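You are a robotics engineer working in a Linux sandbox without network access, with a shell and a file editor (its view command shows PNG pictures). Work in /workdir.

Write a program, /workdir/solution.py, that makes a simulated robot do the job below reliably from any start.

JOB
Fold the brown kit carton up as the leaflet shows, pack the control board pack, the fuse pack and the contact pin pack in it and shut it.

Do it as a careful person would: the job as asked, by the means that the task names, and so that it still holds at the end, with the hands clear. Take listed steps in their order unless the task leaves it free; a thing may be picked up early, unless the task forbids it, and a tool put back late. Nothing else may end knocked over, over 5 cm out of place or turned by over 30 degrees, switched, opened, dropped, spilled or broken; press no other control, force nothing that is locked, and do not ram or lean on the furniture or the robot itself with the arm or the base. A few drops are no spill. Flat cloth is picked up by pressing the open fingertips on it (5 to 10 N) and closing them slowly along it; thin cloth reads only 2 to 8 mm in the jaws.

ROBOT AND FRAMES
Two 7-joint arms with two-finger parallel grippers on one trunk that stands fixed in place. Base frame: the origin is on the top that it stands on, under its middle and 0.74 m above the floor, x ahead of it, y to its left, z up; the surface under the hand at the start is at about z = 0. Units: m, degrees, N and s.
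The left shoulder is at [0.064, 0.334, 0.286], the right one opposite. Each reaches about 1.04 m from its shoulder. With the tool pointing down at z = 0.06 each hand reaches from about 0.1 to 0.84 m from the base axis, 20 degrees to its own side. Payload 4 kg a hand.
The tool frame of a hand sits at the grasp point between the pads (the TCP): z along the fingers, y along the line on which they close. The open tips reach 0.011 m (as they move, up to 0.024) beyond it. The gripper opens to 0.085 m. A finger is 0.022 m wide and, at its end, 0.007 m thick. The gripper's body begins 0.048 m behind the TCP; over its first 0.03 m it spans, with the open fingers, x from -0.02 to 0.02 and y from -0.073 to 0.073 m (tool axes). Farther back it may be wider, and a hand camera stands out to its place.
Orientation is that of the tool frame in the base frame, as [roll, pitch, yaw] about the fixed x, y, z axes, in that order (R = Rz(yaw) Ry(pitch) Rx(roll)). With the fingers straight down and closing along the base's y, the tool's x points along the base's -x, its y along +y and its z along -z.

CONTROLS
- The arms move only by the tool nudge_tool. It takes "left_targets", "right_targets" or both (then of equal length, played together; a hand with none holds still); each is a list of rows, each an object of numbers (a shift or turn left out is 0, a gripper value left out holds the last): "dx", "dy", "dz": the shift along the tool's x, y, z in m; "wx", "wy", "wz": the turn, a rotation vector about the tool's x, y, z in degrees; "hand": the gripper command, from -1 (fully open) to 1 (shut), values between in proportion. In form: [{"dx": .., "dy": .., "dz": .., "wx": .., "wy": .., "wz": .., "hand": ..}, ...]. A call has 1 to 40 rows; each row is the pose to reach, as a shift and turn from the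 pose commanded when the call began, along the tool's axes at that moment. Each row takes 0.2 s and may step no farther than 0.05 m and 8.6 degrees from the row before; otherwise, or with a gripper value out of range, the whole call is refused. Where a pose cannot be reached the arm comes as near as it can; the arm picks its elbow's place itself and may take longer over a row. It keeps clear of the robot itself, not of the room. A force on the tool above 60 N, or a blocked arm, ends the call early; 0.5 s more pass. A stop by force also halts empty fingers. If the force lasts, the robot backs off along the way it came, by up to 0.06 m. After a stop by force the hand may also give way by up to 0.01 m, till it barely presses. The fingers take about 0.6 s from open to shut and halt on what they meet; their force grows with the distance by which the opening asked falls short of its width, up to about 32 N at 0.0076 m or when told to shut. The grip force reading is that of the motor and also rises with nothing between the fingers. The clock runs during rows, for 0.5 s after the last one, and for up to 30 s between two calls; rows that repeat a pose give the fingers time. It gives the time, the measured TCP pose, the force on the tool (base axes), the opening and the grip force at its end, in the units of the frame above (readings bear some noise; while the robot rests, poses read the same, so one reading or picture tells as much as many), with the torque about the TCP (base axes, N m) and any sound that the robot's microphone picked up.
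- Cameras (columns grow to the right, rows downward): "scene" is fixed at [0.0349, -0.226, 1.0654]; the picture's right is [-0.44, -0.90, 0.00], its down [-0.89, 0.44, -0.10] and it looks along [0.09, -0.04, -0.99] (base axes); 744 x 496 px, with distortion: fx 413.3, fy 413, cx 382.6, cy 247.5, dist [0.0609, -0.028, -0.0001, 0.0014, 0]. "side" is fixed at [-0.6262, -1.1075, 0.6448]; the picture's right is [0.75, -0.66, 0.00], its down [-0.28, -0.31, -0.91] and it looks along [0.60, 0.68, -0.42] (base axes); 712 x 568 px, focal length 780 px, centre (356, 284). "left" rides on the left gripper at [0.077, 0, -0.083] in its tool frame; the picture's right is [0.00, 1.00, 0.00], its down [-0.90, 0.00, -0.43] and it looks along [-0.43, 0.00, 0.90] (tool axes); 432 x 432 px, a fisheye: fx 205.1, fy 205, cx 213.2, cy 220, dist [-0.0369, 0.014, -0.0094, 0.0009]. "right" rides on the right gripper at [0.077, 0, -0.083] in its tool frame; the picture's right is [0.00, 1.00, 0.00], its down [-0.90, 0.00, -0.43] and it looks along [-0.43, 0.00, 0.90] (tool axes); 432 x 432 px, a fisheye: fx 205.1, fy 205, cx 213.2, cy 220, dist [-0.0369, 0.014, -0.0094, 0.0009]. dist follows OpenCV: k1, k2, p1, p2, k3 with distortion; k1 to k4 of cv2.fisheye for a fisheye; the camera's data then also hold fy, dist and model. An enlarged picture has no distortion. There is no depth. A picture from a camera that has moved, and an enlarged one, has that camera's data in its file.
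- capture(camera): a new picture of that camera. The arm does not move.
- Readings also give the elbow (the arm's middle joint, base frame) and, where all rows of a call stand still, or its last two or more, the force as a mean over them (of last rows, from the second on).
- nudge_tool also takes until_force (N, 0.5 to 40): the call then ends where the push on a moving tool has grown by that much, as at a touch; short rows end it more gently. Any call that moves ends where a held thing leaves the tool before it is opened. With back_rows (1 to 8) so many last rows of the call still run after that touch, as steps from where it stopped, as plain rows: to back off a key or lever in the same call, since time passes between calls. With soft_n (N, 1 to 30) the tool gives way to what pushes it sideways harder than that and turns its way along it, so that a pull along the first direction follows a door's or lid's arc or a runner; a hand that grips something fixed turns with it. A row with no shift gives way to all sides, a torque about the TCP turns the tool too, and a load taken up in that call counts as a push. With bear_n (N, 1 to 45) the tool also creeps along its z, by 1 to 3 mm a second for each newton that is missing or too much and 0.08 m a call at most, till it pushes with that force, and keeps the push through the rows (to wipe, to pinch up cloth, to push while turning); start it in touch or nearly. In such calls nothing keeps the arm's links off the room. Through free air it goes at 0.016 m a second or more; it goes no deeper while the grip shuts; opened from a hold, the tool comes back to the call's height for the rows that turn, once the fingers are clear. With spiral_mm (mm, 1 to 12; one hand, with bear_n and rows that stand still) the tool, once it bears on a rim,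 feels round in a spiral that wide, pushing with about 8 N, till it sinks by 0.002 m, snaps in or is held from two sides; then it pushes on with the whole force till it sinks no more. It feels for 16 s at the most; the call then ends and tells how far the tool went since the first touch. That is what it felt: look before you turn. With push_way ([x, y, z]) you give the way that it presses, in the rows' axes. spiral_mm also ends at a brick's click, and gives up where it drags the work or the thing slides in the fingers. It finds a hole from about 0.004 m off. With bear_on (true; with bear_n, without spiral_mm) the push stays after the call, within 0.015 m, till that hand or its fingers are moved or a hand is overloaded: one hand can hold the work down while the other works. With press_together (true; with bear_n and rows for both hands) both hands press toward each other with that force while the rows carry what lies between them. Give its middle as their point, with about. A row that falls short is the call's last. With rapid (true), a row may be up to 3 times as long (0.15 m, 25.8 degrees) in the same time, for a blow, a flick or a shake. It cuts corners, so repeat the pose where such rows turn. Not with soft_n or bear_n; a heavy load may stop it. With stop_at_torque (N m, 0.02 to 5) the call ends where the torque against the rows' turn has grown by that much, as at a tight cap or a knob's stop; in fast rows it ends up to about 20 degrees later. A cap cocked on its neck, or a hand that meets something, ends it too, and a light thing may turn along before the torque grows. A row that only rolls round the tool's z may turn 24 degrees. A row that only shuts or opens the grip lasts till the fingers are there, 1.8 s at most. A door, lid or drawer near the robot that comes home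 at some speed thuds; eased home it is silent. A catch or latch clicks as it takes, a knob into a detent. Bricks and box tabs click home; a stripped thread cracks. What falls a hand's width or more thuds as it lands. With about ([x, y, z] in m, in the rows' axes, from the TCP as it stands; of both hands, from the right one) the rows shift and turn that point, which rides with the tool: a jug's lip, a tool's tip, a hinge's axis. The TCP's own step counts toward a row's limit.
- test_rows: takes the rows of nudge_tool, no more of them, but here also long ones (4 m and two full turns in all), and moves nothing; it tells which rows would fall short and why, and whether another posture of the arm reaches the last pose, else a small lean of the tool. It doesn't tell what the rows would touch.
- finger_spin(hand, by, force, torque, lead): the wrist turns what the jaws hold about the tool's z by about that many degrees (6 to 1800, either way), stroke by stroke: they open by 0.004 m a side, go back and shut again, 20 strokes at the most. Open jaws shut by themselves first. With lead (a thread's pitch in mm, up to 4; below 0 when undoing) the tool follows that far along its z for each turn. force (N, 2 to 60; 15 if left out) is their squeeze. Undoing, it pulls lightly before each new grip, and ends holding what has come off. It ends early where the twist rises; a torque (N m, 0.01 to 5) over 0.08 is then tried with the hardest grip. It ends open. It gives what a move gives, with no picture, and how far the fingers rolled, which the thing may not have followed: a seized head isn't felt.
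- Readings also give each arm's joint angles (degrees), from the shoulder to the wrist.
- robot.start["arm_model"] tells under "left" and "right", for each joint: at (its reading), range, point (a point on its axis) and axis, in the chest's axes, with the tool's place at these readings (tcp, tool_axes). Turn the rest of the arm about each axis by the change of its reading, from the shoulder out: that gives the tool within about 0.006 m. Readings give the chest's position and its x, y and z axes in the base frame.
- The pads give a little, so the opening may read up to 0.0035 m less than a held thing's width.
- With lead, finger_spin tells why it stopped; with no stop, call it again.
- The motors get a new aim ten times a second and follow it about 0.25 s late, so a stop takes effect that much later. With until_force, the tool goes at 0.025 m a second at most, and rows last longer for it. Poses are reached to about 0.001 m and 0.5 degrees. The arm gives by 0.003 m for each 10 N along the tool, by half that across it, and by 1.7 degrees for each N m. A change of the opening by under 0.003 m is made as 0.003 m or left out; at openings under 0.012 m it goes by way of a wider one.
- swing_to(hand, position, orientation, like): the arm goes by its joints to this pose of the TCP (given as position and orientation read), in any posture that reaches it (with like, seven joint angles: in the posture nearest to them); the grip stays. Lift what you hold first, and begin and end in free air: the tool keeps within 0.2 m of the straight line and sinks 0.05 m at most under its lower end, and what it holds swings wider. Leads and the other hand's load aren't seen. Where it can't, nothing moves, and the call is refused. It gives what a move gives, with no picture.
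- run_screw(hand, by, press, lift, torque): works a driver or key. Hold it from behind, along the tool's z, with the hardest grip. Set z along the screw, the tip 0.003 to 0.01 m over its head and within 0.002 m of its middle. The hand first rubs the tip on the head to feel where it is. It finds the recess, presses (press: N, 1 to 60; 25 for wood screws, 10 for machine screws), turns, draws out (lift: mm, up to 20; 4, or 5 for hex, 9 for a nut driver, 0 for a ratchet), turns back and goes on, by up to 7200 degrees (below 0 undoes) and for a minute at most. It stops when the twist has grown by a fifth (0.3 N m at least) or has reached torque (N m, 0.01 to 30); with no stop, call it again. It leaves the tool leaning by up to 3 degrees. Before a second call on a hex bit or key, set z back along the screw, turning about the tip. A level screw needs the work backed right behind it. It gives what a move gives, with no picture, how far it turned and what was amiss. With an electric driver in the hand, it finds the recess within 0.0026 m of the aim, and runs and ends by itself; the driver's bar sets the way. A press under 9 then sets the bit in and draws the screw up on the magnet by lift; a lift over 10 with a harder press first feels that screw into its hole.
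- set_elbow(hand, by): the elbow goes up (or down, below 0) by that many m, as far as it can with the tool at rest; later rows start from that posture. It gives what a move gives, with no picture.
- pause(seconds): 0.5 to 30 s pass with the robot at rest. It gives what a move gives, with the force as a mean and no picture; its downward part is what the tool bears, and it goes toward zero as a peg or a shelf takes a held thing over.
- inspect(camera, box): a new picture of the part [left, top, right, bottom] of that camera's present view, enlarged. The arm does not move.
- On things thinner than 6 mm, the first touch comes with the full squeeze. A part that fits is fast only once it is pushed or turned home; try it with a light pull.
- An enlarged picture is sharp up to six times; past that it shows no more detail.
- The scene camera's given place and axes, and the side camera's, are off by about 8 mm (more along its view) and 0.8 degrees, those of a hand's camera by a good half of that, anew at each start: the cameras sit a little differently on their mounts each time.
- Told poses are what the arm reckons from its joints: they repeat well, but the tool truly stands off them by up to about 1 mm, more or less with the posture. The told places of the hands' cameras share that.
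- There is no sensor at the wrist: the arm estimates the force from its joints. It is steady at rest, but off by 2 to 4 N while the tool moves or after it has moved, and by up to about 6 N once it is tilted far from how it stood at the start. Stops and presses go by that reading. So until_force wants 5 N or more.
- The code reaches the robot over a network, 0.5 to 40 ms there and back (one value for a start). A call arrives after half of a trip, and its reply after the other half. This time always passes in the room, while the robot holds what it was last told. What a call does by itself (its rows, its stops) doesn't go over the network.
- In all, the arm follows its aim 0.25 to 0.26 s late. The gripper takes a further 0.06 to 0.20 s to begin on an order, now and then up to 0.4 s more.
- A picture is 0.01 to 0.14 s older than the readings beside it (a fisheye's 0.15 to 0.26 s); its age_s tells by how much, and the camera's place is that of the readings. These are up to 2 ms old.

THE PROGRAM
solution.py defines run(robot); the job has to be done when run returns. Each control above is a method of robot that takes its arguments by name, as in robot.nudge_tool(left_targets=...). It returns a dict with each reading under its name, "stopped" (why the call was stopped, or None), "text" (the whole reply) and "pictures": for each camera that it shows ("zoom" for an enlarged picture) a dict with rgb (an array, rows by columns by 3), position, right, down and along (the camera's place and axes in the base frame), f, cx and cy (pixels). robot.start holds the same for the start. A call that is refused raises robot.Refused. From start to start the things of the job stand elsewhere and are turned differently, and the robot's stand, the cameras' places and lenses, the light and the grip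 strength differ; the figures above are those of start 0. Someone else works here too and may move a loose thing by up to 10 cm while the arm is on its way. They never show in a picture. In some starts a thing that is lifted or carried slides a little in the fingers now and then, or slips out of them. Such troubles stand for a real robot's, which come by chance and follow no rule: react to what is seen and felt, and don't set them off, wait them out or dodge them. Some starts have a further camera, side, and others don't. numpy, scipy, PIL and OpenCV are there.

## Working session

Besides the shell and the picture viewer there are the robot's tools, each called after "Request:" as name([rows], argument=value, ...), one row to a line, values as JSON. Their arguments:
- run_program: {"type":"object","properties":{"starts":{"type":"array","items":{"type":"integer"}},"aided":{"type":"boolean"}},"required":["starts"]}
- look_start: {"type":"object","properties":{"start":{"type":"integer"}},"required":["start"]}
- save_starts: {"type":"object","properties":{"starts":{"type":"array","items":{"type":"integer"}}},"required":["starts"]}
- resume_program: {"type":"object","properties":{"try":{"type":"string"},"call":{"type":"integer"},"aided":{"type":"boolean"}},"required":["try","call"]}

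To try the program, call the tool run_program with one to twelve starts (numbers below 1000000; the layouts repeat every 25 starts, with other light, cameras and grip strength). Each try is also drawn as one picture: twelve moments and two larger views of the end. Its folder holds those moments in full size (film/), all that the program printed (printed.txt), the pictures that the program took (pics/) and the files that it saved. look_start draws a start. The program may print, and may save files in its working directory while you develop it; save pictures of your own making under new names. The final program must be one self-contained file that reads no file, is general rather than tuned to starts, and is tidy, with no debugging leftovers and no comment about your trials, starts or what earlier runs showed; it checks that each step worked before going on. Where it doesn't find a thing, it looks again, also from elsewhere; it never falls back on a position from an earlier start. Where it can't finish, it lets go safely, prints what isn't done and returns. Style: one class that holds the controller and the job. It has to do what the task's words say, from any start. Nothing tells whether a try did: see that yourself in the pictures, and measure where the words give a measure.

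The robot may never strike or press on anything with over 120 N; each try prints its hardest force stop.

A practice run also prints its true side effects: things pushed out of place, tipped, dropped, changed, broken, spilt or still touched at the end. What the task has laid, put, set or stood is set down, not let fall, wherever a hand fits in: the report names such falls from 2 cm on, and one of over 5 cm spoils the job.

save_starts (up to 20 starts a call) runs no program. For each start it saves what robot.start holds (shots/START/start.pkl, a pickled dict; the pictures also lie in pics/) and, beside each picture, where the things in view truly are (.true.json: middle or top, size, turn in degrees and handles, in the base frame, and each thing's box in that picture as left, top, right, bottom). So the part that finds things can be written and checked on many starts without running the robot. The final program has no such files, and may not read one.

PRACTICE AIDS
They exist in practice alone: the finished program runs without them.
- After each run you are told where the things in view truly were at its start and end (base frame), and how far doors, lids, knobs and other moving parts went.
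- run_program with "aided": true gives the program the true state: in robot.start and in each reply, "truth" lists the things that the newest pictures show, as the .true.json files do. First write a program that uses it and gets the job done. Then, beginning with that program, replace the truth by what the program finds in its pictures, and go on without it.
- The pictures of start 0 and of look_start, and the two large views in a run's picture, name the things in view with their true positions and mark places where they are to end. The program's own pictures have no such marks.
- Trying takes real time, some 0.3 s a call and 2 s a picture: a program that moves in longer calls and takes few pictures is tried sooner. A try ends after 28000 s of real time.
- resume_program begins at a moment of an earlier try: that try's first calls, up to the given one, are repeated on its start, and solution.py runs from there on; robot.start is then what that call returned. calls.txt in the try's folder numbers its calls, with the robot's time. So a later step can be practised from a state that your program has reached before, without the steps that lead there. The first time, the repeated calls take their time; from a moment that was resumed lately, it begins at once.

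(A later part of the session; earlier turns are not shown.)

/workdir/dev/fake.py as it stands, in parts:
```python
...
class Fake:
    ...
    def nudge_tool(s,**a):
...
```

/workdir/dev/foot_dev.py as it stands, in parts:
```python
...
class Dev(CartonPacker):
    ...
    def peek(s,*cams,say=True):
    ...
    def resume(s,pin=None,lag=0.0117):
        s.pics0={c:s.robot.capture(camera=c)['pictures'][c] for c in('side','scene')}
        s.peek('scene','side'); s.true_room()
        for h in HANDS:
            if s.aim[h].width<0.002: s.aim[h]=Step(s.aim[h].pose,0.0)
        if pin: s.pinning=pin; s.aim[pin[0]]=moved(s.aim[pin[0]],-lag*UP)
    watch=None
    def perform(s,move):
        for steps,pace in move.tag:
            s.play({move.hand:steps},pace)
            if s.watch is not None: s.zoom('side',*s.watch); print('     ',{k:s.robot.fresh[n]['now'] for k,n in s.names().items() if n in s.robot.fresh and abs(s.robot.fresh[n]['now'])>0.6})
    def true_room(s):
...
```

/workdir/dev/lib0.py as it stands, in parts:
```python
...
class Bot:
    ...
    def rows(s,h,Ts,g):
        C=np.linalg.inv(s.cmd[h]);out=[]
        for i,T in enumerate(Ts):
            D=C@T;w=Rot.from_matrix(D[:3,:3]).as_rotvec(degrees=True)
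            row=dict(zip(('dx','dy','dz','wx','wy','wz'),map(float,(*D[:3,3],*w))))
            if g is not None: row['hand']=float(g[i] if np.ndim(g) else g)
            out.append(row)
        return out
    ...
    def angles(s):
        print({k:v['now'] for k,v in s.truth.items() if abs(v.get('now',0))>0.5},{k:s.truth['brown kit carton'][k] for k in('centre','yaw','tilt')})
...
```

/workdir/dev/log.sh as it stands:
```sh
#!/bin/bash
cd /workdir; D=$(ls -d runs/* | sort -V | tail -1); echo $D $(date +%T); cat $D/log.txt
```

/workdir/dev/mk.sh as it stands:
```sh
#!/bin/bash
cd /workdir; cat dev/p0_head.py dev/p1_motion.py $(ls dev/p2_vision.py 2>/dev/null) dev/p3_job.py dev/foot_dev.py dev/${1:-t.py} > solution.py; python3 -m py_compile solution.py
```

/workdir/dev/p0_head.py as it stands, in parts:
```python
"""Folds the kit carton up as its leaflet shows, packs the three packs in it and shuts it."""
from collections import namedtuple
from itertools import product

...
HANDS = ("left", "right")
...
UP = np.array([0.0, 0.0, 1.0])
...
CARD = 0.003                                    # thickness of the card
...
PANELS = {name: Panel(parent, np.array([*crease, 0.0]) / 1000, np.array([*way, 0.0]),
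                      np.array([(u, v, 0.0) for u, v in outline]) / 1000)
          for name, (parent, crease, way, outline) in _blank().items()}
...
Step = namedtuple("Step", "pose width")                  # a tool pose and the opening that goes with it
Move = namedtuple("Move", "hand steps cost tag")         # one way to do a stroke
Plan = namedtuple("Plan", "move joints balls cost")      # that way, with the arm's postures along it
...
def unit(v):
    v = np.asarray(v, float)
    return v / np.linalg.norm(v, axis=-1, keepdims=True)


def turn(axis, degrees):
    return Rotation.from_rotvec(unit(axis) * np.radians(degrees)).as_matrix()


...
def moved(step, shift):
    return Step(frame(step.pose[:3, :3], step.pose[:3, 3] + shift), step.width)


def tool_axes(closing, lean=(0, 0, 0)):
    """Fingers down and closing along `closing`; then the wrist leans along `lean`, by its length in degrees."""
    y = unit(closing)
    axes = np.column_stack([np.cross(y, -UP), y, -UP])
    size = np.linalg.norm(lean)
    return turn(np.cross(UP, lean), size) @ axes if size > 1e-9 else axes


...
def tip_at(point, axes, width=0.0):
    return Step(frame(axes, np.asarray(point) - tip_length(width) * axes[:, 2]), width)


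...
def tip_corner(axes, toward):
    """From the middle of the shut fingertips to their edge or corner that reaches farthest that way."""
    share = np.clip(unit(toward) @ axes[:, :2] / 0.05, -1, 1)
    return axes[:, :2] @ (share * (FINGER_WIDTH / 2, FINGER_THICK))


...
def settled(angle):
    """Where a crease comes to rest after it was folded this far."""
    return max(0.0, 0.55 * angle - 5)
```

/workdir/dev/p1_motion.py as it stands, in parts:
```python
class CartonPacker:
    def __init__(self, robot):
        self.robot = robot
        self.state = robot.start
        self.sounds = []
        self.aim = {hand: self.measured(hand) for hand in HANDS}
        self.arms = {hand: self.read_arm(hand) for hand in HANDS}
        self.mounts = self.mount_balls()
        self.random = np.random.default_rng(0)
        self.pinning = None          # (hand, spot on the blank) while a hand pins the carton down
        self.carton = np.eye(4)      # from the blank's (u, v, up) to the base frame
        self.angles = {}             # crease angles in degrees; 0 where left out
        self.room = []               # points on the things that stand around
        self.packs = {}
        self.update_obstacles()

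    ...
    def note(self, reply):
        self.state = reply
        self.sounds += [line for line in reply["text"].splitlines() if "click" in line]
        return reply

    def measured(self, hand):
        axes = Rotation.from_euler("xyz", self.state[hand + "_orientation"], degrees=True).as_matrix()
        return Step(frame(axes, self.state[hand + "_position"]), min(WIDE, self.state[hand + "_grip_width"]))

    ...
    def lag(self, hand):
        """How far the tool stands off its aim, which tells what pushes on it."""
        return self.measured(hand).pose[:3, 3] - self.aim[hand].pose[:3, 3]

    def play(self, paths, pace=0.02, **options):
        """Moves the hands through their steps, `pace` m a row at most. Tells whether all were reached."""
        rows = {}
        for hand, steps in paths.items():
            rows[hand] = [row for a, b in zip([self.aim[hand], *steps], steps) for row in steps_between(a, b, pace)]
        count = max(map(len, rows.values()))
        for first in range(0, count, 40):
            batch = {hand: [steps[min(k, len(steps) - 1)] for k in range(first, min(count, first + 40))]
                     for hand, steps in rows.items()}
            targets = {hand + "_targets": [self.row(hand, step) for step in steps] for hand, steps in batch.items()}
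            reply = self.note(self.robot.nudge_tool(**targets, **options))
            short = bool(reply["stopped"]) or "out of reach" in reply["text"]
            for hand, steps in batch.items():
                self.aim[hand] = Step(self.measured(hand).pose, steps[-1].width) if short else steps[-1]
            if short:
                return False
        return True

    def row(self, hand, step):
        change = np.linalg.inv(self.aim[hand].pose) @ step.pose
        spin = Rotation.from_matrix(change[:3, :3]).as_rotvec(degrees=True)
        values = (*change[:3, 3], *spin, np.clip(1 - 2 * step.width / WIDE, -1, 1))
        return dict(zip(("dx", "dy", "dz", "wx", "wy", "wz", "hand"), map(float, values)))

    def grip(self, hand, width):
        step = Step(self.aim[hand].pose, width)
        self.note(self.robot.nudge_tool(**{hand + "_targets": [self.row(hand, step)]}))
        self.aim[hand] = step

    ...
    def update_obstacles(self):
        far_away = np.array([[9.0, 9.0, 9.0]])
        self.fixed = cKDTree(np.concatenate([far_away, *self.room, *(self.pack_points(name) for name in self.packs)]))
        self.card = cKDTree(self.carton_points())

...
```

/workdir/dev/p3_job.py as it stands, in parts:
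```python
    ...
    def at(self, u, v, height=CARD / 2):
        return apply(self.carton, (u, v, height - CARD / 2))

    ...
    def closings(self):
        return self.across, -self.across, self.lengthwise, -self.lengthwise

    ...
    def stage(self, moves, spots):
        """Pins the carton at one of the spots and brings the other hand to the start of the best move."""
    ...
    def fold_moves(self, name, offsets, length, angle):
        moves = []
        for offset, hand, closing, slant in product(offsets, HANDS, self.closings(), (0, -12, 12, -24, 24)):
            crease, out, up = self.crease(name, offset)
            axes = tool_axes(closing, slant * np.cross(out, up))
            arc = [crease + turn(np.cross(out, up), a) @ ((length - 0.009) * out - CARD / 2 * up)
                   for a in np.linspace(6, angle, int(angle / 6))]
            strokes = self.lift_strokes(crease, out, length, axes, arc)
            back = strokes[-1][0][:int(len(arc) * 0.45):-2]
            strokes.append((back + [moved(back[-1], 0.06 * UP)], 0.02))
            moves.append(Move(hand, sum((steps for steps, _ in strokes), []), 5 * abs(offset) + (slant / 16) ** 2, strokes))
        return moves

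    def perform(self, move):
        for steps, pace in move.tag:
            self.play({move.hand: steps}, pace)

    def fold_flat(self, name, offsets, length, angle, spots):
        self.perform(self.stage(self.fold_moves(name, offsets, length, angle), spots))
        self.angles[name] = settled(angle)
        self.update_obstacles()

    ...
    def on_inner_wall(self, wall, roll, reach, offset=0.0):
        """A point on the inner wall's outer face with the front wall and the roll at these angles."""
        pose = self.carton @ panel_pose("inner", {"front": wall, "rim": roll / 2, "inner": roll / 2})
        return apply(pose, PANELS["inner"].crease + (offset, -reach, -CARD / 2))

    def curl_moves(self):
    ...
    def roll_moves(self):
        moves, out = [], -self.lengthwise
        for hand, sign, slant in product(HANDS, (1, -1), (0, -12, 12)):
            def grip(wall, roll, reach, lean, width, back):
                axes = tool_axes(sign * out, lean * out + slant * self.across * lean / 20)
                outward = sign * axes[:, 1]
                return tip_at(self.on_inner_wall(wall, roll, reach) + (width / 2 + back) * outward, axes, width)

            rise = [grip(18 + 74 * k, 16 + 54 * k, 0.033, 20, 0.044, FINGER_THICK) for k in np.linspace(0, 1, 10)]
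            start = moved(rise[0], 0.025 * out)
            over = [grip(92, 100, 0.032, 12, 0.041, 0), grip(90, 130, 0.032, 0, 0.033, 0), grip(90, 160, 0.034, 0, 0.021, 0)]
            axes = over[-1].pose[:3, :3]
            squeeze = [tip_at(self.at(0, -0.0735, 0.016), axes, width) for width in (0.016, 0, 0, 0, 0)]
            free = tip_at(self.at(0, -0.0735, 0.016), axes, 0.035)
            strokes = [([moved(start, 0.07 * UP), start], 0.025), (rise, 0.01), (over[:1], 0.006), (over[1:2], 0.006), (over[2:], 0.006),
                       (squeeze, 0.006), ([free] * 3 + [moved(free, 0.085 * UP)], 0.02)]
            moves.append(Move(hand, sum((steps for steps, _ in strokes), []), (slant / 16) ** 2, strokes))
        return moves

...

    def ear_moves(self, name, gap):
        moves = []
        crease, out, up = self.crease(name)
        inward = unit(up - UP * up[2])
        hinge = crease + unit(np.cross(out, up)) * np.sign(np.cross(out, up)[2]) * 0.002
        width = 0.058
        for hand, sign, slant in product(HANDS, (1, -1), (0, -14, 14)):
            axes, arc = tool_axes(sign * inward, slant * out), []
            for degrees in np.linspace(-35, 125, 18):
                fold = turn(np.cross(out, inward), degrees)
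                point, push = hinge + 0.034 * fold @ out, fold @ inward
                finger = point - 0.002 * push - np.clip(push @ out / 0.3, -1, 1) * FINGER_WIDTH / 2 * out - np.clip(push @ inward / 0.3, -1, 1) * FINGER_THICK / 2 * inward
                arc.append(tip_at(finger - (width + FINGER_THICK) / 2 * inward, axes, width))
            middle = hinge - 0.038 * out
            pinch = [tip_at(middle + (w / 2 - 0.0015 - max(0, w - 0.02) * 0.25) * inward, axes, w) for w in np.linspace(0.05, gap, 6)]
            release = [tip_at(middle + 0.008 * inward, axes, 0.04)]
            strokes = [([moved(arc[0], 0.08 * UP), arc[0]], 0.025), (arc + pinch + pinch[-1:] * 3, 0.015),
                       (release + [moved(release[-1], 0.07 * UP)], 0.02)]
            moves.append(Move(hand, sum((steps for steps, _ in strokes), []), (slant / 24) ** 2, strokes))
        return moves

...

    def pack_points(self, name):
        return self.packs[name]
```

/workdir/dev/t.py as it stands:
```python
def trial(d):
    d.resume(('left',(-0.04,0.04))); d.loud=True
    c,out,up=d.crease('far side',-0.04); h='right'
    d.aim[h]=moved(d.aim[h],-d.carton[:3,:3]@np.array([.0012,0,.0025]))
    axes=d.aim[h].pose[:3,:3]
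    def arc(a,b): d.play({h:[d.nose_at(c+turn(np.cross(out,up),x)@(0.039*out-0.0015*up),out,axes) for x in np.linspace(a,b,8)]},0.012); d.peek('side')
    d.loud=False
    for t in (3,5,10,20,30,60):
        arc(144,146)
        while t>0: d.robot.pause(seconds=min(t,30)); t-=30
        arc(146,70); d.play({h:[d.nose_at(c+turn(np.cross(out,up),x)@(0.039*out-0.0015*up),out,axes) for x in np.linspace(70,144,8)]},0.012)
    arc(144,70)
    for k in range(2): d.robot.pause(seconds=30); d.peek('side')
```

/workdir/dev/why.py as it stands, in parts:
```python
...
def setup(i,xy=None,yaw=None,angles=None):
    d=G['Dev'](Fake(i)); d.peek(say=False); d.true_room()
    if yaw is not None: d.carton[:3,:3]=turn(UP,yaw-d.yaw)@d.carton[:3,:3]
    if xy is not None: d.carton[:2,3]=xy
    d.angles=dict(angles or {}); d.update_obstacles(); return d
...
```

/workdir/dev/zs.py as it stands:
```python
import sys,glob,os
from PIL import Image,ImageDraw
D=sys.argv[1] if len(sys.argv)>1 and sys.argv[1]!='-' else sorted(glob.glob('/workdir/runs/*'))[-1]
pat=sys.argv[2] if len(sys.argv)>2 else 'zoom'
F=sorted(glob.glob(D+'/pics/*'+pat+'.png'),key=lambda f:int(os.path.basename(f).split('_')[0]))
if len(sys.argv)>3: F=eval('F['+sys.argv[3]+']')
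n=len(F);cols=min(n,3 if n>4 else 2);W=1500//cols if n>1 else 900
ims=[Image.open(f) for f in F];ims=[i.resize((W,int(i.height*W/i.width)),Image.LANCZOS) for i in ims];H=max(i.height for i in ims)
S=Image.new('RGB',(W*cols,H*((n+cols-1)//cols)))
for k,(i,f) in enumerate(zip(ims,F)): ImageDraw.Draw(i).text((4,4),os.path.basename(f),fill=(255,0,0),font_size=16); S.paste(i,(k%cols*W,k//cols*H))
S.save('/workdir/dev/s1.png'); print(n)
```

```bash
cd /workdir
python3 - <<'E'
p='dev/p0_head.py';s=open(p).read()
s=s.replace("from collections import namedtuple\n","import re\nfrom collections import namedtuple\n")
s=s.replace('''    """Where a crease comes to rest after it was folded this far."""
    return max(0.0, 0.55 * angle - 5)''','''    """Where a crease comes to rest after it was folded this far and held there."""
    return max(0.0, 0.65 * (angle - 12))''')
s=s.replace('''Move = namedtuple(''','''Stroke = namedtuple("Stroke", "steps pace hold", defaults=[0])   # steps played in one go, then a rest in s
Move = namedtuple(''')
open(p,'w').write(s)
p='dev/p1_motion.py';s=open(p).read()
i=s.index("        count = max(map(len, rows.values()))");j=s.index("    def row(")
s=s[:i]+'''        first, count = 0, max(map(len, rows.values()))
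        while first < count:
            batch = {hand: [steps[min(k, len(steps) - 1)] for k in range(first, min(count, first + 40))]
                     for hand, steps in rows.items()}
            targets = {hand + "_targets": [self.row(hand, step) for step in steps] for hand, steps in batch.items()}
            reply = self.note(self.robot.nudge_tool(**targets, **options))
            short = bool(reply["stopped"]) or "out of reach" in reply["text"]
            for hand, steps in batch.items():
                self.aim[hand] = Step(self.measured(hand).pose, steps[-1].width) if short else steps[-1]
            card_slid = re.search(r"stopped in row (\\d+).*held thing left", reply["text"])
            if card_slid and not self.carrying:
                done = first + int(card_slid[1])
                for hand, steps in rows.items():
                    self.aim[hand] = Step(self.aim[hand].pose, steps[min(done, len(steps)) - 1].width)
                return done >= count or self.play({hand: steps[min(done, len(steps) - 1):] for hand, steps in rows.items()}, pace, **options)
            if short:
                return False
            first += 40
        return True

'''+s[j:]
s=s.replace("        self.carton = np.eye(4) ","        self.carrying = None         # the pack that a hand holds\n        self.carton = np.eye(4) ")
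open(p,'w').write(s)
p='dev/p3_job.py';s=open(p).read()
s=s.replace('''        for steps, pace in move.tag:
            self.play({move.hand: steps}, pace)
''','''        for stroke in move.tag:
            self.do(move.hand, Stroke(*stroke))

    def do(self, hand, stroke):
        self.play({hand: stroke.steps}, stroke.pace)
        if stroke.hold:
            self.note(self.robot.pause(seconds=stroke.hold))
''')
s=s.replace("sum((steps for steps, _ in strokes), [])","sum((stroke[0] for stroke in strokes), [])")
s=s.replace('''            back = strokes[-1][0][:int(len(arc) * 0.45):-2]
''','''            strokes[-1] += (7,)
            back = strokes[-1][0][:int(len(arc) * 0.5):-2]
''')
i=s.index("    def ear_moves(");j=s.index("    def pack_points(")
s=s[:i]+'''    def ear_moves(self, name, angle):
        moves = []
        crease, out, up = self.crease(name)
        inward, side = unit(up * (1, 1, 0)), self.crease(PANELS[name].parent)[0]
        hinge = side + out * (out @ (crease - side)) + 0.01 * UP - 0.0012 * inward
        for hand, closing, lean in product(HANDS, self.closings(), [np.zeros(3), 12 * inward, 12 * out, -12 * out]):
            axes, arc = tool_axes(closing, lean), []
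            for degrees in np.linspace(-28, angle, 19):
                fold = turn(np.cross(out, inward), degrees)
                push = fold @ inward
                arc.append(tip_at(hinge + 0.042 * fold @ out - CARD / 2 * push - tip_corner(axes, push) * (1, 1, 0), axes))
            back = arc[-2:9:-2]
            strokes = [([moved(arc[0], 0.08 * UP), arc[0]], 0.025), (arc, 0.015, 5), (back + [moved(back[-1], 0.08 * UP)], 0.02)]
            moves.append(Move(hand, sum((stroke[0] for stroke in strokes), []), (np.linalg.norm(lean) / 20) ** 2, strokes))
        return moves

    def fold_ear(self, name, angle, spots):
        self.perform(self.stage(self.ear_moves(name, angle), spots))
        self.angles[name] = settled(angle)
        self.update_obstacles()

'''+s[j:]
s=s.replace("grip(18 + 74 * k, 16 + 54 * k,","grip(18 + 68 * k, 16 + 59 * k,").replace("grip(92, 100, 0.032, 12","grip(90, 100, 0.032, 12")
s=s.replace('''{"front": wall, "rim": roll / 2, "inner": roll / 2}''','''{"front": wall, "rim": min(90, 0.7 * roll), "inner": roll - min(90, 0.7 * roll)}''')
open(p,'w').write(s)
p='dev/foot_dev.py';s=open(p).read()
s=s.replace('''    def perform(s,move):
        for steps,pace in move.tag:
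            s.play({move.hand:steps},pace)
            if s.watch''','''    def do(s,hand,stroke):
            super().do(hand,stroke)
            if s.watch''')
open(p,'w').write(s)
open('dev/t.py','w').write('''def trial(d):
    d.resume(); d.loud=True
    spots=[(u,v,0) for u in(-0.04,0,0.04) for v in(-0.04,0,0.04)]
    d.fold_flat('far side',(0,),0.048,150,[(-0.04,0,0),(-0.06,0,0)]); d.peek('scene','side')
    d.fold_flat('near side',(0,),0.048,150,[(0.04,0,0),(0.06,0,0)]); d.peek('scene','side')
    d.loud=False
    for n,g in zip(('far front ear','far back ear','near back ear','near front ear'),(145,145,145,145)):
        d.fold_ear(n,g,[s for s in spots if s[0]*(1 if 'far' in n else -1)<=0]); d.peek('scene','side')
    d.loud=True
    back=[(u,v,0) for u in(-0.04,0,0.04) for v in(0.03,0.055)]
    d.perform(d.stage(d.curl_moves(),back)); d.peek('scene','side')
    m=d.stage(d.roll_moves(),back); d.watch=(d.at(0,-0.06,0.03),0.16); d.perform(m); d.peek('scene','side')
''')
E
dev/mk.sh; cat > /tmp/a.py <<'E'
import sys,time; sys.path.insert(0,'/workdir/dev')
from why import *
d=setup(5,(0.2538,-0.0198),3.8); d.room=[]; d.resume=lambda:0; d.update_obstacles(); d.robot.n=5
G['Dev'].play=G['CartonPacker'].play; G['Dev'].do=G['CartonPacker'].do
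G['trial'](d)
E
python3 /tmp/a.py
```

```text
#11 stage right [0.0, 0.0, -1.0, 1.0, -0.0, 0.0] [42. 35. -1. 97.  1. 48. 50.] pin ('left', (-0.06, 0)) [0.35, 0.35, -0.87, 1.0, -0.0, 0.0] F [0, 0, 0] 2s
#24 stage left [0.0, 0.21, -0.98, 0.0, 1.0, 0.0] [ 84.  30.  -0. 107.   1.  54.  91.] pin ('right', (0.06, 0)) [-0.35, -0.35, -0.87, 0.0, -1.0, 0.0] F [0, 0, 0] 2s
#36 stage right [0.0, 0.21, -0.98, -0.0, -1.0, -0.0] [ 10.  26. -18. 119.  -6.  32. -17.] pin ('left', (-0.04, 0.04)) [-0.0, -0.0, -1.0, -0.0, 1.0, -0.0] F [0, 0, 0] 5s
#46 stage right [0.0, 0.0, -1.0, 1.0, -0.0, 0.0] [ 40.  42. -24.  87.  19.  55.  25.] pin ('left', (-0.04, -0.04)) [0.28, -0.0, -0.96, -0.0, 1.0, -0.0] F [0, 0, 0] 5s
#57 stage right [0.0, 0.0, -1.0, 1.0, -0.0, 0.0] [ 79.  28.  -1. 110.   1.  42.  13.] pin ('left', (0.04, -0.04)) [-0.19, -0.19, -0.96, -1.0, 0.0, 0.0] F [0, 0, 0] 6s
#66 stage left [0.0, 0.0, -1.0, -1.0, 0.0, 0.0] [80. 33. -0. 99.  0. 48.  6.] pin ('right', (0.04, 0.04)) [-0.19, 0.19, -0.96, 1.0, 0.0, -0.0] F [0, 0, 0] 4s
#77 stage left [0.0, 0.0, -1.0, -0.0, 1.0, 0.0] [ 55.  50. -29.  72.  24.  64.  91.] pin ('right', (-0.04, 0.03)) [0.28, -0.0, -0.96, -0.0, -1.0, -0.0] F [0, 0, 0] 4s
#89 stage left [0.0, 0.34, -0.94, -0.0, -1.0, -0.0] [ 72.  69.  -0.  27.   5. 104. -76.] pin ('right', (-0.04, 0.03)) [0.5, -0.0, -0.87, 0.0, -1.0, -0.0] F [0, 0, 0] 5s
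```

Request:
resume_program(try="runs/017_start5", call=16, aided=true)

```text
start 5: the program ran to its end; ended at 346 s after 195 calls; force stops 0; side effects: kit is still touched; picture: runs/022_start5/film.png
truly, at the start (base frame, m): brown kit carton middle [0.224, -0.134, 0.002], turned -3.0 degrees; control board pack middle [0.197, 0.263, 0.01], turned 39.0 degrees; brown kit carton inside top [0.224, -0.132, 0.003], turned -3.0 degrees; fuse pack middle [0.318, 0.268, 0.009], turned -61.0 degrees; contact pin pack middle [0.278, -0.442, 0.009], turned 5.0 degrees; brown kit carton right lid wing middle [0.34, 0.059, 0.002], turned to 0.0 degrees (shut 90.0, open 0.0); brown kit carton right back ear middle [0.344, -0.04, 0.002], turned to 0.0 degrees (shut 90.0, open 0.0); brown kit carton right front ear middle [0.333, -0.243, 0.002], turned to -0.0 degrees (shut 90.0, open 0.0); brown kit carton right side middle [0.339, -0.14, 0.002], turned to 0.0 degrees (shut 90.0, open 0.0); brown kit carton lid middle [0.234, 0.062, 0.002], turned to 0.0 degrees (shut 90.0, open 0.0); brown kit carton back wall middle [0.229, -0.034, 0.002], turned to -0.0 degrees (shut 90.0, open 0.0); brown kit carton lid flap middle [0.239, 0.153, 0.002], turned to 0.0 degrees (shut 90.0, open 0.0); brown kit carton inner wall middle [0.215, -0.289, 0.002], turned to 0.0 degrees (shut 90.0, open 0.0); brown kit carton wall top middle [0.217, -0.262, 0.002], turned to -0.0 degrees (shut 90.0, open 0.0); brown kit carton front wall middle [0.218, -0.235, 0.002], turned to -0.0 degrees (shut 90.0, open 0.0); brown kit carton left lid wing middle [0.129, 0.071, 0.002], turned to 0.0 degrees (shut 90.0, open 0.0)
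truly, at the end (base frame, m): brown kit carton middle [0.256, -0.019, 0.001], turned 3.0 degrees; control board pack middle [0.197, 0.314, 0.01], turned 3.0 degrees; brown kit carton inside top [0.256, -0.018, 0.003], turned 3.0 degrees; fuse pack middle [0.334, 0.286, 0.009], turned -64.0 degrees; contact pin pack middle [0.278, -0.442, 0.009], turned 5.0 degrees; brown kit carton back wall middle [0.25, 0.081, 0.002], turned to 0.2 degrees (shut 90.0, open 0.0); brown kit carton inner wall middle [0.261, -0.108, 0.06], turned to 62.9 degrees (shut 90.0, open 0.0); brown kit carton left back ear middle [0.184, 0.053, 0.029], turned to 84.2 degrees (shut 90.0, open 0.0); brown kit carton right back ear middle [0.319, 0.06, 0.028], turned to 84.2 degrees (shut 90.0, open 0.0); brown kit carton wall top middle [0.262, -0.127, 0.042], turned to 29.6 degrees (shut 90.0, open 0.0); brown kit carton front wall middle [0.261, -0.111, 0.02], turned to 50.8 degrees (shut 90.0, open 0.0); brown kit carton left side middle [0.162, -0.025, 0.025], turned to 82.7 degrees (shut 90.0, open 0.0); brown kit carton right side middle [0.35, -0.014, 0.025], turned to 83.2 degrees (shut 90.0, open 0.0); brown kit carton left front ear middle [0.195, -0.099, 0.029], turned to 84.6 degrees (shut 90.0, open 0.0); brown kit carton right front ear middle [0.326, -0.092, 0.029], turned to 84.3 degrees (shut 90.0, open 0.0); brown kit carton lid middle [0.245, 0.177, 0.002], turned to -0.2 degrees (shut 90.0, open 0.0)
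truly, parts that move: brown kit carton right lid wing turns from 90 (shut) to 0 (open) degrees: 0 at the start, 0 to 0.1 on the way, 0.1 at the end; brown kit carton right back ear turns from 90 (shut) to 0 (open) degrees: 0 at the start, -12.6 to 145.6 on the way, 84.2 at the end; brown kit carton right front ear turns from 90 (shut) to 0 (open) degrees: -0 at the start, -12.7 to 145.6 on the way, 84.3 at the end; brown kit carton right side turns from 90 (shut) to 0 (open) degrees: 0 at the start, 0 to 140.6 on the way, 83.2 at the end; brown kit carton lid turns from 90 (shut) to 0 (open) degrees: 0 at the start, -0.2 to 0 on the way, -0.2 at the end; brown kit carton back wall turns from 90 (shut) to 0 (open) degrees: -0 at the start, -0 to 0.2 on the way, 0.2 at the end; brown kit carton lid flap turns from 90 (shut) to 0 (open) degrees: 0 at the start, 0 to 0 on the way, 0 at the end; brown kit carton inner wall turns from 90 (shut) to 0 (open) degrees: 0 at the start, 0 to 119.9 on the way, 62.9 at the end
```

```bash
cd /workdir && dev/log.sh | uniq | cut -c1-300
```

```text
runs/022_start5 09:24:55
#4 t33 TRUE [ 0.2538 -0.0198] 3.8 {}
  REFUSED swing_to right it found no way there; nothing moved
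  #13 t57 r tip [-54.1 -10.2  21.2] lag [ 0.2 -0.4 -0.2] F [1. 1. 0.] w 0.0 
  #14 t58 r tip [-54.3  -9.9   6.6] lag [-0.1 -0.   9.2] F [-1. -2. 27.] w 0.0 
#14 stage left [0.0, 0.0, -1.0, -1.0, 0.0, 0.0] [44. 36.  0. 94. -0. 50. 43.] pin ('right', (-0.06, 0)) [0.35, -0.35, -0.87, 1.0, 0.0, 0.0] F [-0.8, -2.3, 27.3] 27s
  #15 t60 l tip [154.3  -0.2  11.2] lag [-0.1 -0.2 -0.3] F [0. 1. 2.] w 0.0 
  #16 t62 l tip [145.3  -0.4   0.7] lag [ 5.5 -0.2  1.2] F [ 9. -1. -1.] w 0.0 
  #17 t64 l tip [136.2  -0.   26.9] lag [6.3 0.2 1.9] F [9. 1. 2.] w 0.0 
  #18 t67 l tip [150.6   0.8   2.8] lag [10.7  0.9  3.3] F [13.  1.  2.] w 0.0 
  #19 t72 l tip [68.8  0.  26.6] lag [3.3 0.1 4.3] F [5. 2. 8.] w 0.0 
  #21 t82 l tip [100.1   0.2 100.5] lag [0.1 0.3 0. ] F [ 1. -1. -0.] w 0.0 
#23 t82 TRUE [ 0.2532 -0.0198] 3.8 {'far side': 82.7, 'far back ear': -0.7}
  #24 t85 r tip [-53.6  -9.6  90.1] lag [0.1 0.1 0.2] F [ 1.  1. -1.] w 0.0 
  REFUSED swing_to right it found no way there; nothing moved
  #31 t99 r tip [50.4 -6.2 21. ] lag [ 0.2 -0.3 -0.4] F [0. 1. 0.] w 0.0 
  #32 t101 r tip [50.4 -5.5  6.9] lag [0.1 0.5 9.4] F [-3. -2. 23.] w 0.0 
#32 stage left [-0.0, 0.21, -0.98, -0.0, 1.0, 0.0] [ 85.  30.   0. 108.   0.  54.  92.] pin ('right', (0.06, 0)) [-0.35, -0.35, -0.87, 0.0, -1.0, 0.0] F [-2.4, -2.1, 23.0] 20s
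  #33 t102 l tip [-158.4    7.    12.5] lag [ 0.1  0.2 -0.4] F [ 1. -0.  1.] w 0.0 
  #34 t104 l tip [-148.6    7.1    1.2] lag [-5.   0.4  0.3] F [-8.  0. -0.] w 0.0 
  #35 t106 l tip [-139.3    7.5   26.3] lag [-5.5  0.7 -0.2] F [-8.  1.  1.] w 0.0 
  #36 t109 l tip [-145.9    7.     1.2] lag [-2.4  0.2  0.3] F [-4. -1.  0.] w 0.0 
  #37 t114 l tip [-71.4   6.3  27.7] lag [-1.9 -0.5  4. ] F [-4.  0. 10.] w 0.0 
  #39 t124 l tip [-103.7    7.   102.4] lag [0.2 0.3 0.5] F [ 1.  0. -1.] w 0.0 
#41 t124 TRUE [ 0.257  -0.0182] 3.8 {'far side': 82.7, 'far back ear': -0.7, 'near side': 82.2, 'near front ear': -0.8}
#46 stage right [0.0, 0.21, -0.98, 0.0, -1.0, -0.0] [ 10.  26. -18. 118.  -6.  33. -17.] pin ('left', (-0.04, 0.04)) [-0.0, -0.0, -1.0, -0.0, 1.0, -0.0] F [-2.7, 4.7, 31.6] 24s
#52 t153 TRUE [ 0.2558 -0.0194] 3.7 {'far side': 79.9, 'far front ear': 84.3, 'near side': 82.2, 'near front ear': -0.7}
#58 stage right [0.0, 0.0, -1.0, 1.0, -0.0, 0.0] [ 39.  42. -24.  86.  19.  56.  25.] pin ('left', (-0.04, -0.04)) [0.28, 0.0, -0.96, -0.0, 1.0, -0.0] F [-1.1, 6.0, 30.0] 20s
#64 t182 TRUE [ 0.256  -0.0198] 3.8 {'far side': 77.4, 'far front ear': 84.2, 'far back ear': 84.3, 'near side': 82.2, 'near front ear': -0.7}
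  REFUSED swing_to left it found no way there; nothing moved
#74 stage right [0.0, 0.0, -1.0, 1.0, 0.0, 0.0] [ 78.  28.  -3. 110.   2.  42.  12.] pin ('left', (0.04, -0.04)) [-0.19, -0.19, -0.96, -1.0, 0.0, 0.0] F [-2.5, 3.3, 21.3] 34s
#80 t224 TRUE [ 0.256  -0.0202] 3.8 {'far side': 77.4, 'far front ear': 84.2, 'far back ear': 84.3, 'near side': 76.8, 'near front ear': -0.7, 'near back ear': 84.2}
  REFUSED swing_to right it found no way there; nothing moved
  REFUSED swing_to left it found no way there; nothing moved
#90 stage left [0.0, 0.0, -1.0, -1.0, 0.0, 0.0] [79. 33. -1. 99.  0. 47.  6.] pin ('right', (0.04, 0.04)) [-0.19, 0.19, -0.96, 1.0, 0.0, -0.0] F [-2.1, -4.7, 23.3] 45s
#96 t282 TRUE [ 0.2562 -0.0196] 3.7 {'far side': 77.4, 'far front ear': 84.2, 'far back ear': 84.2, 'near side': 78.6, 'near front ear': 84.6, 'near back ear': 84.2}
  #97 t287 r tip [32.7 50.  90.5] lag [-0.3 -0.2  0.5] F [ 2. -1. -1.] w 0.0 
  REFUSED swing_to left it found no way there; nothing moved
  #103 t298 l tip [ 0.5 55.2 14.8] lag [ 0.5  0.3 -0.2] F [ 0. -1. -0.] w 0.0 
  #104 t300 l tip [ 0.1 54.5  2.6] lag [ 0.1 -0.4 11.6] F [-2.  6. 31.] w 0.0 
#104 stage right [-0.21, -0.0, -0.98, 0.0, -1.0, 0.0] [ 17.  18.  -9. 130.  -2.  42. -21.] pin ('left', (0, 0.055)) [0.0, 0.0, -1.0, 0.0, -1.0, 0.0] F [-2.0, 6.0, 30.7] 20s
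  #105 t301 r tip [ -11.1 -191.6   13.6] lag [-0.3 -0.4 -0.2] F [ 0.  0. -1.] w 0.0 
  #106 t303 r tip [ -11.5 -181.9    2.4] lag [-0.7 -5.5  0.6] F [  2. -14.   3.] w 0.0 
  #107 t305 r tip [ -12.6 -172.2   28.3] lag [-1.7 -5.6  0.8] F [  1. -14.   4.] w 0.0 
  #108 t308 r tip [ -11.1 -181.7    2.2] lag [-0.3 -5.3  0.4] F [  3. -13.   3.] w 0.0 
  #109 t313 r tip [-11.  -96.6  83.7] lag [-0.3  0.1  0.9] F [-1. -2.  0.] w 0.0 
  #110 t314 r tip [ -10.2 -166.2  122.9] lag [0.4 0.4 0.1] F [ 0.  0. -1.] w 0.0 
#112 t314 TRUE [ 0.256  -0.0188] 3.1 {'front': 18.3, 'rim': 22.2, 'inner': 4.2, 'far side': 77.4, 'far front ear': 84.1, 'far back ear': 84.2, 'near side': 78.6, 'near front ear': 84.5, 'near back ear': 84.2}
  #113 t321 l tip [-0.9 54.7 90.5] lag [-0.4  0.6  0.5] F [-0. -1. -0.] w 0.0 
  #117 t329 l tip [-10.3  49.4  21.2] lag [-0.5  0.3 -0.2] F [ 1. -0. -0.] w 0.0 
  #118 t330 l tip [-9.6 49.5  6.6] lag [0.1 0.4 9.2] F [-1.  2. 24.] w 0.0 
#118 stage right [-0.2, 0.34, -0.92, -0.0, -1.0, -0.0] [-20.  21. -23. 134. -18.  40.  16.] pin ('left', (0, 0.055)) [-0.35, -0.35, -0.87, 0.0, -1.0, 0.0] F [-0.7, 2.2, 24.3] 20s
  #119 t332 r tip [  -1.1 -208.4   26. ] lag [-0.1 -0.  -0.9] F [-1. -1. -0.] w 0.0444 
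      {'front': 18.3, 'rim': 22.2, 'inner': 4.2, 'far side': 77.4, 'far front ear': 84.1, 'far back ear': 84.2, 'near side': 78.6, 'near front ear': 84.5, 'near back ear': 84.2}
  #121 t337 r tip [ -0.8 -71.   58.8] lag [0.1 0.6 2.6] F [ 1. -2.  4.] w 0.0447 
      {'front': 92.0, 'rim': 50.4, 'inner': 14.3, 'far side': 79.9, 'far front ear': 103.0, 'far back ear': 84.2, 'near side': 80.7, 'near front ear': 101.5, 'near back ear': 84.2}
  #123 t338 r tip [ -0.3 -57.4  48. ] lag [-0.2  1.5  4.2] F [-2.  0.  9.] w 0.0435 
      {'front': 91.6, 'rim': 46.9, 'inner': 46.2, 'far side': 82.8, 'far front ear': 101.8, 'far back ear': 84.2, 'near side': 82.7, 'near front ear': 101.2, 'near back ear': 84.2}
  #125 t340 r tip [  0.4 -61.3  34.6] lag [ 0.4 -0.1  4.2] F [-0. -2. 10.] w 0.036 
      {'front': 90.7, 'rim': 50.0, 'inner': 82.3, 'far side': 85.3, 'far front ear': 93.2, 'far back ear': 84.2, 'near side': 85.3, 'near front ear': 93.2, 'near back ear': 84.2}
  #127 t341 r tip [  1.  -66.7  24.8] lag [0.8 0.9 6.7] F [-0. -1. 15.] w 0.0225 
      {'front': 90.6, 'rim': 49.2, 'inner': 103.5, 'far side': 86.1, 'far front ear': 91.7, 'far back ear': 84.2, 'near side': 86.1, 'near front ear': 91.7, 'near back ear': 84.2}
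  #129 t344 r tip [  1.2 -73.5  19.3] lag [1.2 0.1 3.5] F [ 2. -4. 11.] w 0.0093 
      {'front': 90.5, 'rim': 59.5, 'inner': 119.9, 'far side': 87.9, 'far front ear': 90.0, 'far back ear': 84.2, 'near side': 87.9, 'near front ear': 90.0, 'near back ear': 84.2}
  #131 t346 r tip [  0.2 -74.3 101.9] lag [ 0.1 -0.7  0.9] F [-0.  1. -1.] w 0.0351 
      {'front': 50.8, 'rim': 29.6, 'inner': 62.9, 'far side': 83.2, 'far front ear': 84.3, 'far back ear': 84.2, 'near side': 82.7, 'near front ear': 84.6, 'near back ear': 84.2}
#134 t346 TRUE [ 0.256  -0.0192] 3.1 {'front': 50.8, 'rim': 29.6, 'inner': 62.9, 'far side': 83.2, 'far front ear': 84.3, 'far back ear': 84.2, 'near side': 82.7, 'near front ear': 84.6, 'near back ear': 84.2}
```

```bash
cd /workdir && cat > dev/t.py <<'E'
def trial(d):
    d.resume(('left',(0,0.055)),0.0092); d.loud=True; h='right'
    d.aim[h]=Step(moved(d.aim[h],-0.0035*UP).pose,0.0); d.watch=(d.at(0,-0.06,0.03),0.13)
    for k in range(5):
        d.do(h,Stroke([moved(d.aim[h],-0.004*UP)],0.003))
        if d.sounds: break
    d.do(h,Stroke([Step(moved(d.aim[h],d.lag(h)).pose,0.0)],0.005))
    d.grip(h,0.03); d.do(h,Stroke([moved(d.aim[h],0.09*UP)],0.02)); d.peek('scene','side')
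E
dev/mk.sh; sed -n 140,150p runs/022_start5/calls.txt
```

```text
140 338.5 s inspect
141 340.1 s nudge_tool
142 340.1 s inspect
143 341.3 s nudge_tool
144 341.3 s inspect
145 343.6 s nudge_tool
146 343.6 s inspect
147 345.7 s nudge_tool
148 345.7 s inspect
149 345.8 s capture
150 345.8 s capture
```

Request:
resume_program(try="runs/022_start5", call=145, aided=true)

```text
start 5: the program ran to its end; ended at 343 s after 21 calls; force stops 0; side effects: kit is still touched; picture: runs/023_start5/film.png
truly, at the start (base frame, m): brown kit carton middle [0.224, -0.134, 0.002], turned -3.0 degrees; control board pack middle [0.197, 0.263, 0.01], turned 39.0 degrees; brown kit carton inside top [0.224, -0.132, 0.003], turned -3.0 degrees; fuse pack middle [0.318, 0.268, 0.009], turned -61.0 degrees; contact pin pack middle [0.278, -0.442, 0.009], turned 5.0 degrees; brown kit carton right lid wing middle [0.34, 0.059, 0.002], turned to 0.0 degrees (shut 90.0, open 0.0); brown kit carton right back ear middle [0.344, -0.04, 0.002], turned to 0.0 degrees (shut 90.0, open 0.0); brown kit carton right front ear middle [0.333, -0.243, 0.002], turned to -0.0 degrees (shut 90.0, open 0.0); brown kit carton right side middle [0.339, -0.14, 0.002], turned to 0.0 degrees (shut 90.0, open 0.0); brown kit carton lid middle [0.234, 0.062, 0.002], turned to 0.0 degrees (shut 90.0, open 0.0); brown kit carton back wall middle [0.229, -0.034, 0.002], turned to -0.0 degrees (shut 90.0, open 0.0); brown kit carton lid flap middle [0.239, 0.153, 0.002], turned to 0.0 degrees (shut 90.0, open 0.0); brown kit carton inner wall middle [0.215, -0.289, 0.002], turned to 0.0 degrees (shut 90.0, open 0.0); brown kit carton wall top middle [0.217, -0.262, 0.002],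 turned to -0.0 degrees (shut 90.0, open 0.0); brown kit carton front wall middle [0.218, -0.235, 0.002], turned to -0.0 degrees (shut 90.0, open 0.0); brown kit carton left lid wing middle [0.129, 0.071, 0.002], turned to 0.0 degrees (shut 90.0, open 0.0)
truly, at the end (base frame, m): brown kit carton middle [0.256, -0.019, 0.001], turned 3.0 degrees; control board pack middle [0.198, 0.316, 0.01], turned 3.0 degrees; brown kit carton inside top [0.256, -0.017, 0.003], turned 3.0 degrees; fuse pack middle [0.336, 0.287, 0.009], turned -65.0 degrees; contact pin pack middle [0.278, -0.442, 0.009], turned 5.0 degrees; brown kit carton back wall middle [0.251, 0.082, 0.002], turned to 0.3 degrees (shut 90.0, open 0.0); brown kit carton left back ear middle [0.183, 0.053, 0.03], turned to 84.0 degrees (shut 90.0, open 0.0); brown kit carton right back ear middle [0.323, 0.06, 0.031], turned to 84.0 degrees (shut 90.0, open 0.0); brown kit carton left side middle [0.16, -0.024, 0.025], turned to 79.3 degrees (shut 90.0, open 0.0); brown kit carton right front ear middle [0.328, -0.092, 0.031], turned to 84.2 degrees (shut 90.0, open 0.0); brown kit carton left front ear middle [0.192, -0.098, 0.031], turned to 85.0 degrees (shut 90.0, open 0.0); brown kit carton right side middle [0.353, -0.014, 0.025], turned to 77.2 degrees (shut 90.0, open 0.0); brown kit carton front wall middle [0.261, -0.12, 0.002], turned to 0.2 degrees (shut 90.0, open 0.0); brown kit carton wall top middle [0.262, -0.147, 0.002], turned to 4.9 degrees (shut 90.0, open 0.0); brown kit carton inner wall middle [0.264, -0.174, 0.006], turned to 2.7 degrees (shut 90.0, open 0.0); brown kit carton lid middle [0.246, 0.177, 0.002], turned to -0.3 degrees (shut 90.0, open 0.0)
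truly, parts that move: brown kit carton right lid wing turns from 90 (shut) to 0 (open) degrees: 0 at the start, 0 to 0.1 on the way, 0.1 at the end; brown kit carton right back ear turns from 90 (shut) to 0 (open) degrees: 0 at the start, -12.3 to 145 on the way, 84 at the end; brown kit carton right front ear turns from 90 (shut) to 0 (open) degrees: -0 at the start, -12.3 to 145.6 on the way, 84.2 at the end; brown kit carton right side turns from 90 (shut) to 0 (open) degrees: 0 at the start, 0 to 140.4 on the way, 77.2 at the end; brown kit carton lid turns from 90 (shut) to 0 (open) degrees: 0 at the start, -0.3 to 0 on the way, -0.3 at the end; brown kit carton back wall turns from 90 (shut) to 0 (open) degrees: -0 at the start, -0 to 0.3 on the way, 0.3 at the end; brown kit carton lid flap turns from 90 (shut) to 0 (open) degrees: 0 at the start, 0 to 0 on the way, 0 at the end; brown kit carton inner wall turns from 90 (shut) to 0 (open) degrees: 0 at the start, 0 to 17.1 on the way, 2.7 at the end
```

```bash
cd /workdir && dev/log.sh | uniq | cut -c1-300; python3 dev/zs.py - zoom -4:
```

```text
runs/023_start5 09:32:31
#4 t334 TRUE [ 0.256  -0.0186] 2.9 {'rim': 4.9, 'inner': 2.7, 'far side': 77.2, 'far front ear': 84.2, 'far back ear': 84.0, 'near side': 79.3, 'near front ear': 85.0, 'near back ear': 84.0}
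  #5 t335 r tip [  0.9 -73.4  12.2] lag [0.5 0.4 3.9] F [-1.  1. -0.] w 0.0 
      {'rim': 4.9, 'inner': 2.7, 'far side': 77.2, 'far front ear': 84.2, 'far back ear': 84.0, 'near side': 79.3, 'near front ear': 85.0, 'near back ear': 84.0}
  #7 t336 r tip [  0.8 -73.7   7.5] lag [0.4 0.2 3.2] F [-0.  0. -1.] w 0.0 
      {'rim': 4.9, 'inner': 2.7, 'far side': 77.2, 'far front ear': 84.2, 'far back ear': 84.0, 'near side': 79.3, 'near front ear': 85.0, 'near back ear': 84.0}
  #9 t337 r tip [  0.6 -73.7   3.6] lag [0.2 0.1 3.3] F [-0.  1. -1.] w 0.0 
      {'rim': 4.9, 'inner': 2.7, 'far side': 77.2, 'far front ear': 84.2, 'far back ear': 84.0, 'near side': 79.3, 'near front ear': 85.0, 'near back ear': 84.0}
  #11 t338 r tip [  0.7 -73.5   2.9] lag [0.3 0.3 6.6] F [-1. -0.  7.] w 0.0 
      {'rim': 4.9, 'inner': 2.7, 'far side': 77.2, 'far front ear': 84.2, 'far back ear': 84.0, 'near side': 79.3, 'near front ear': 85.0, 'near back ear': 84.0}
  #13 t339 r tip [  0.7 -73.5   2.7] lag [ 0.3  0.3 10.4] F [-2. -1. 18.] w 0.0 
      {'rim': 4.9, 'inner': 2.7, 'far side': 77.2, 'far front ear': 84.2, 'far back ear': 84.0, 'near side': 79.3, 'near front ear': 85.0, 'near back ear': 84.0}
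  #15 t340 r tip [  0.9 -73.4   6.1] lag [0.2 0.1 3.4] F [ 0.  1. -1.] w 0.0 
      {'rim': 4.9, 'inner': 2.7, 'far side': 77.2, 'far front ear': 84.2, 'far back ear': 84.0, 'near side': 79.3, 'near front ear': 85.0, 'near back ear': 84.0}
  #18 t342 r tip [  0.5 -73.6  97.3] lag [-0.2 -0.1  3.9] F [ 0. -1.  0.] w 0.03 
      {'rim': 4.9, 'inner': 2.7, 'far side': 77.2, 'far front ear': 84.2, 'far back ear': 84.0, 'near side': 79.3, 'near front ear': 85.0, 'near back ear': 84.0}
#21 t342 TRUE [ 0.256  -0.0188] 3.1 {'rim': 4.9, 'inner': 2.7, 'far side': 77.2, 'far front ear': 84.2, 'far back ear': 84.0, 'near side': 79.3, 'near front ear': 85.0, 'near back ear': 84.0}
4
```

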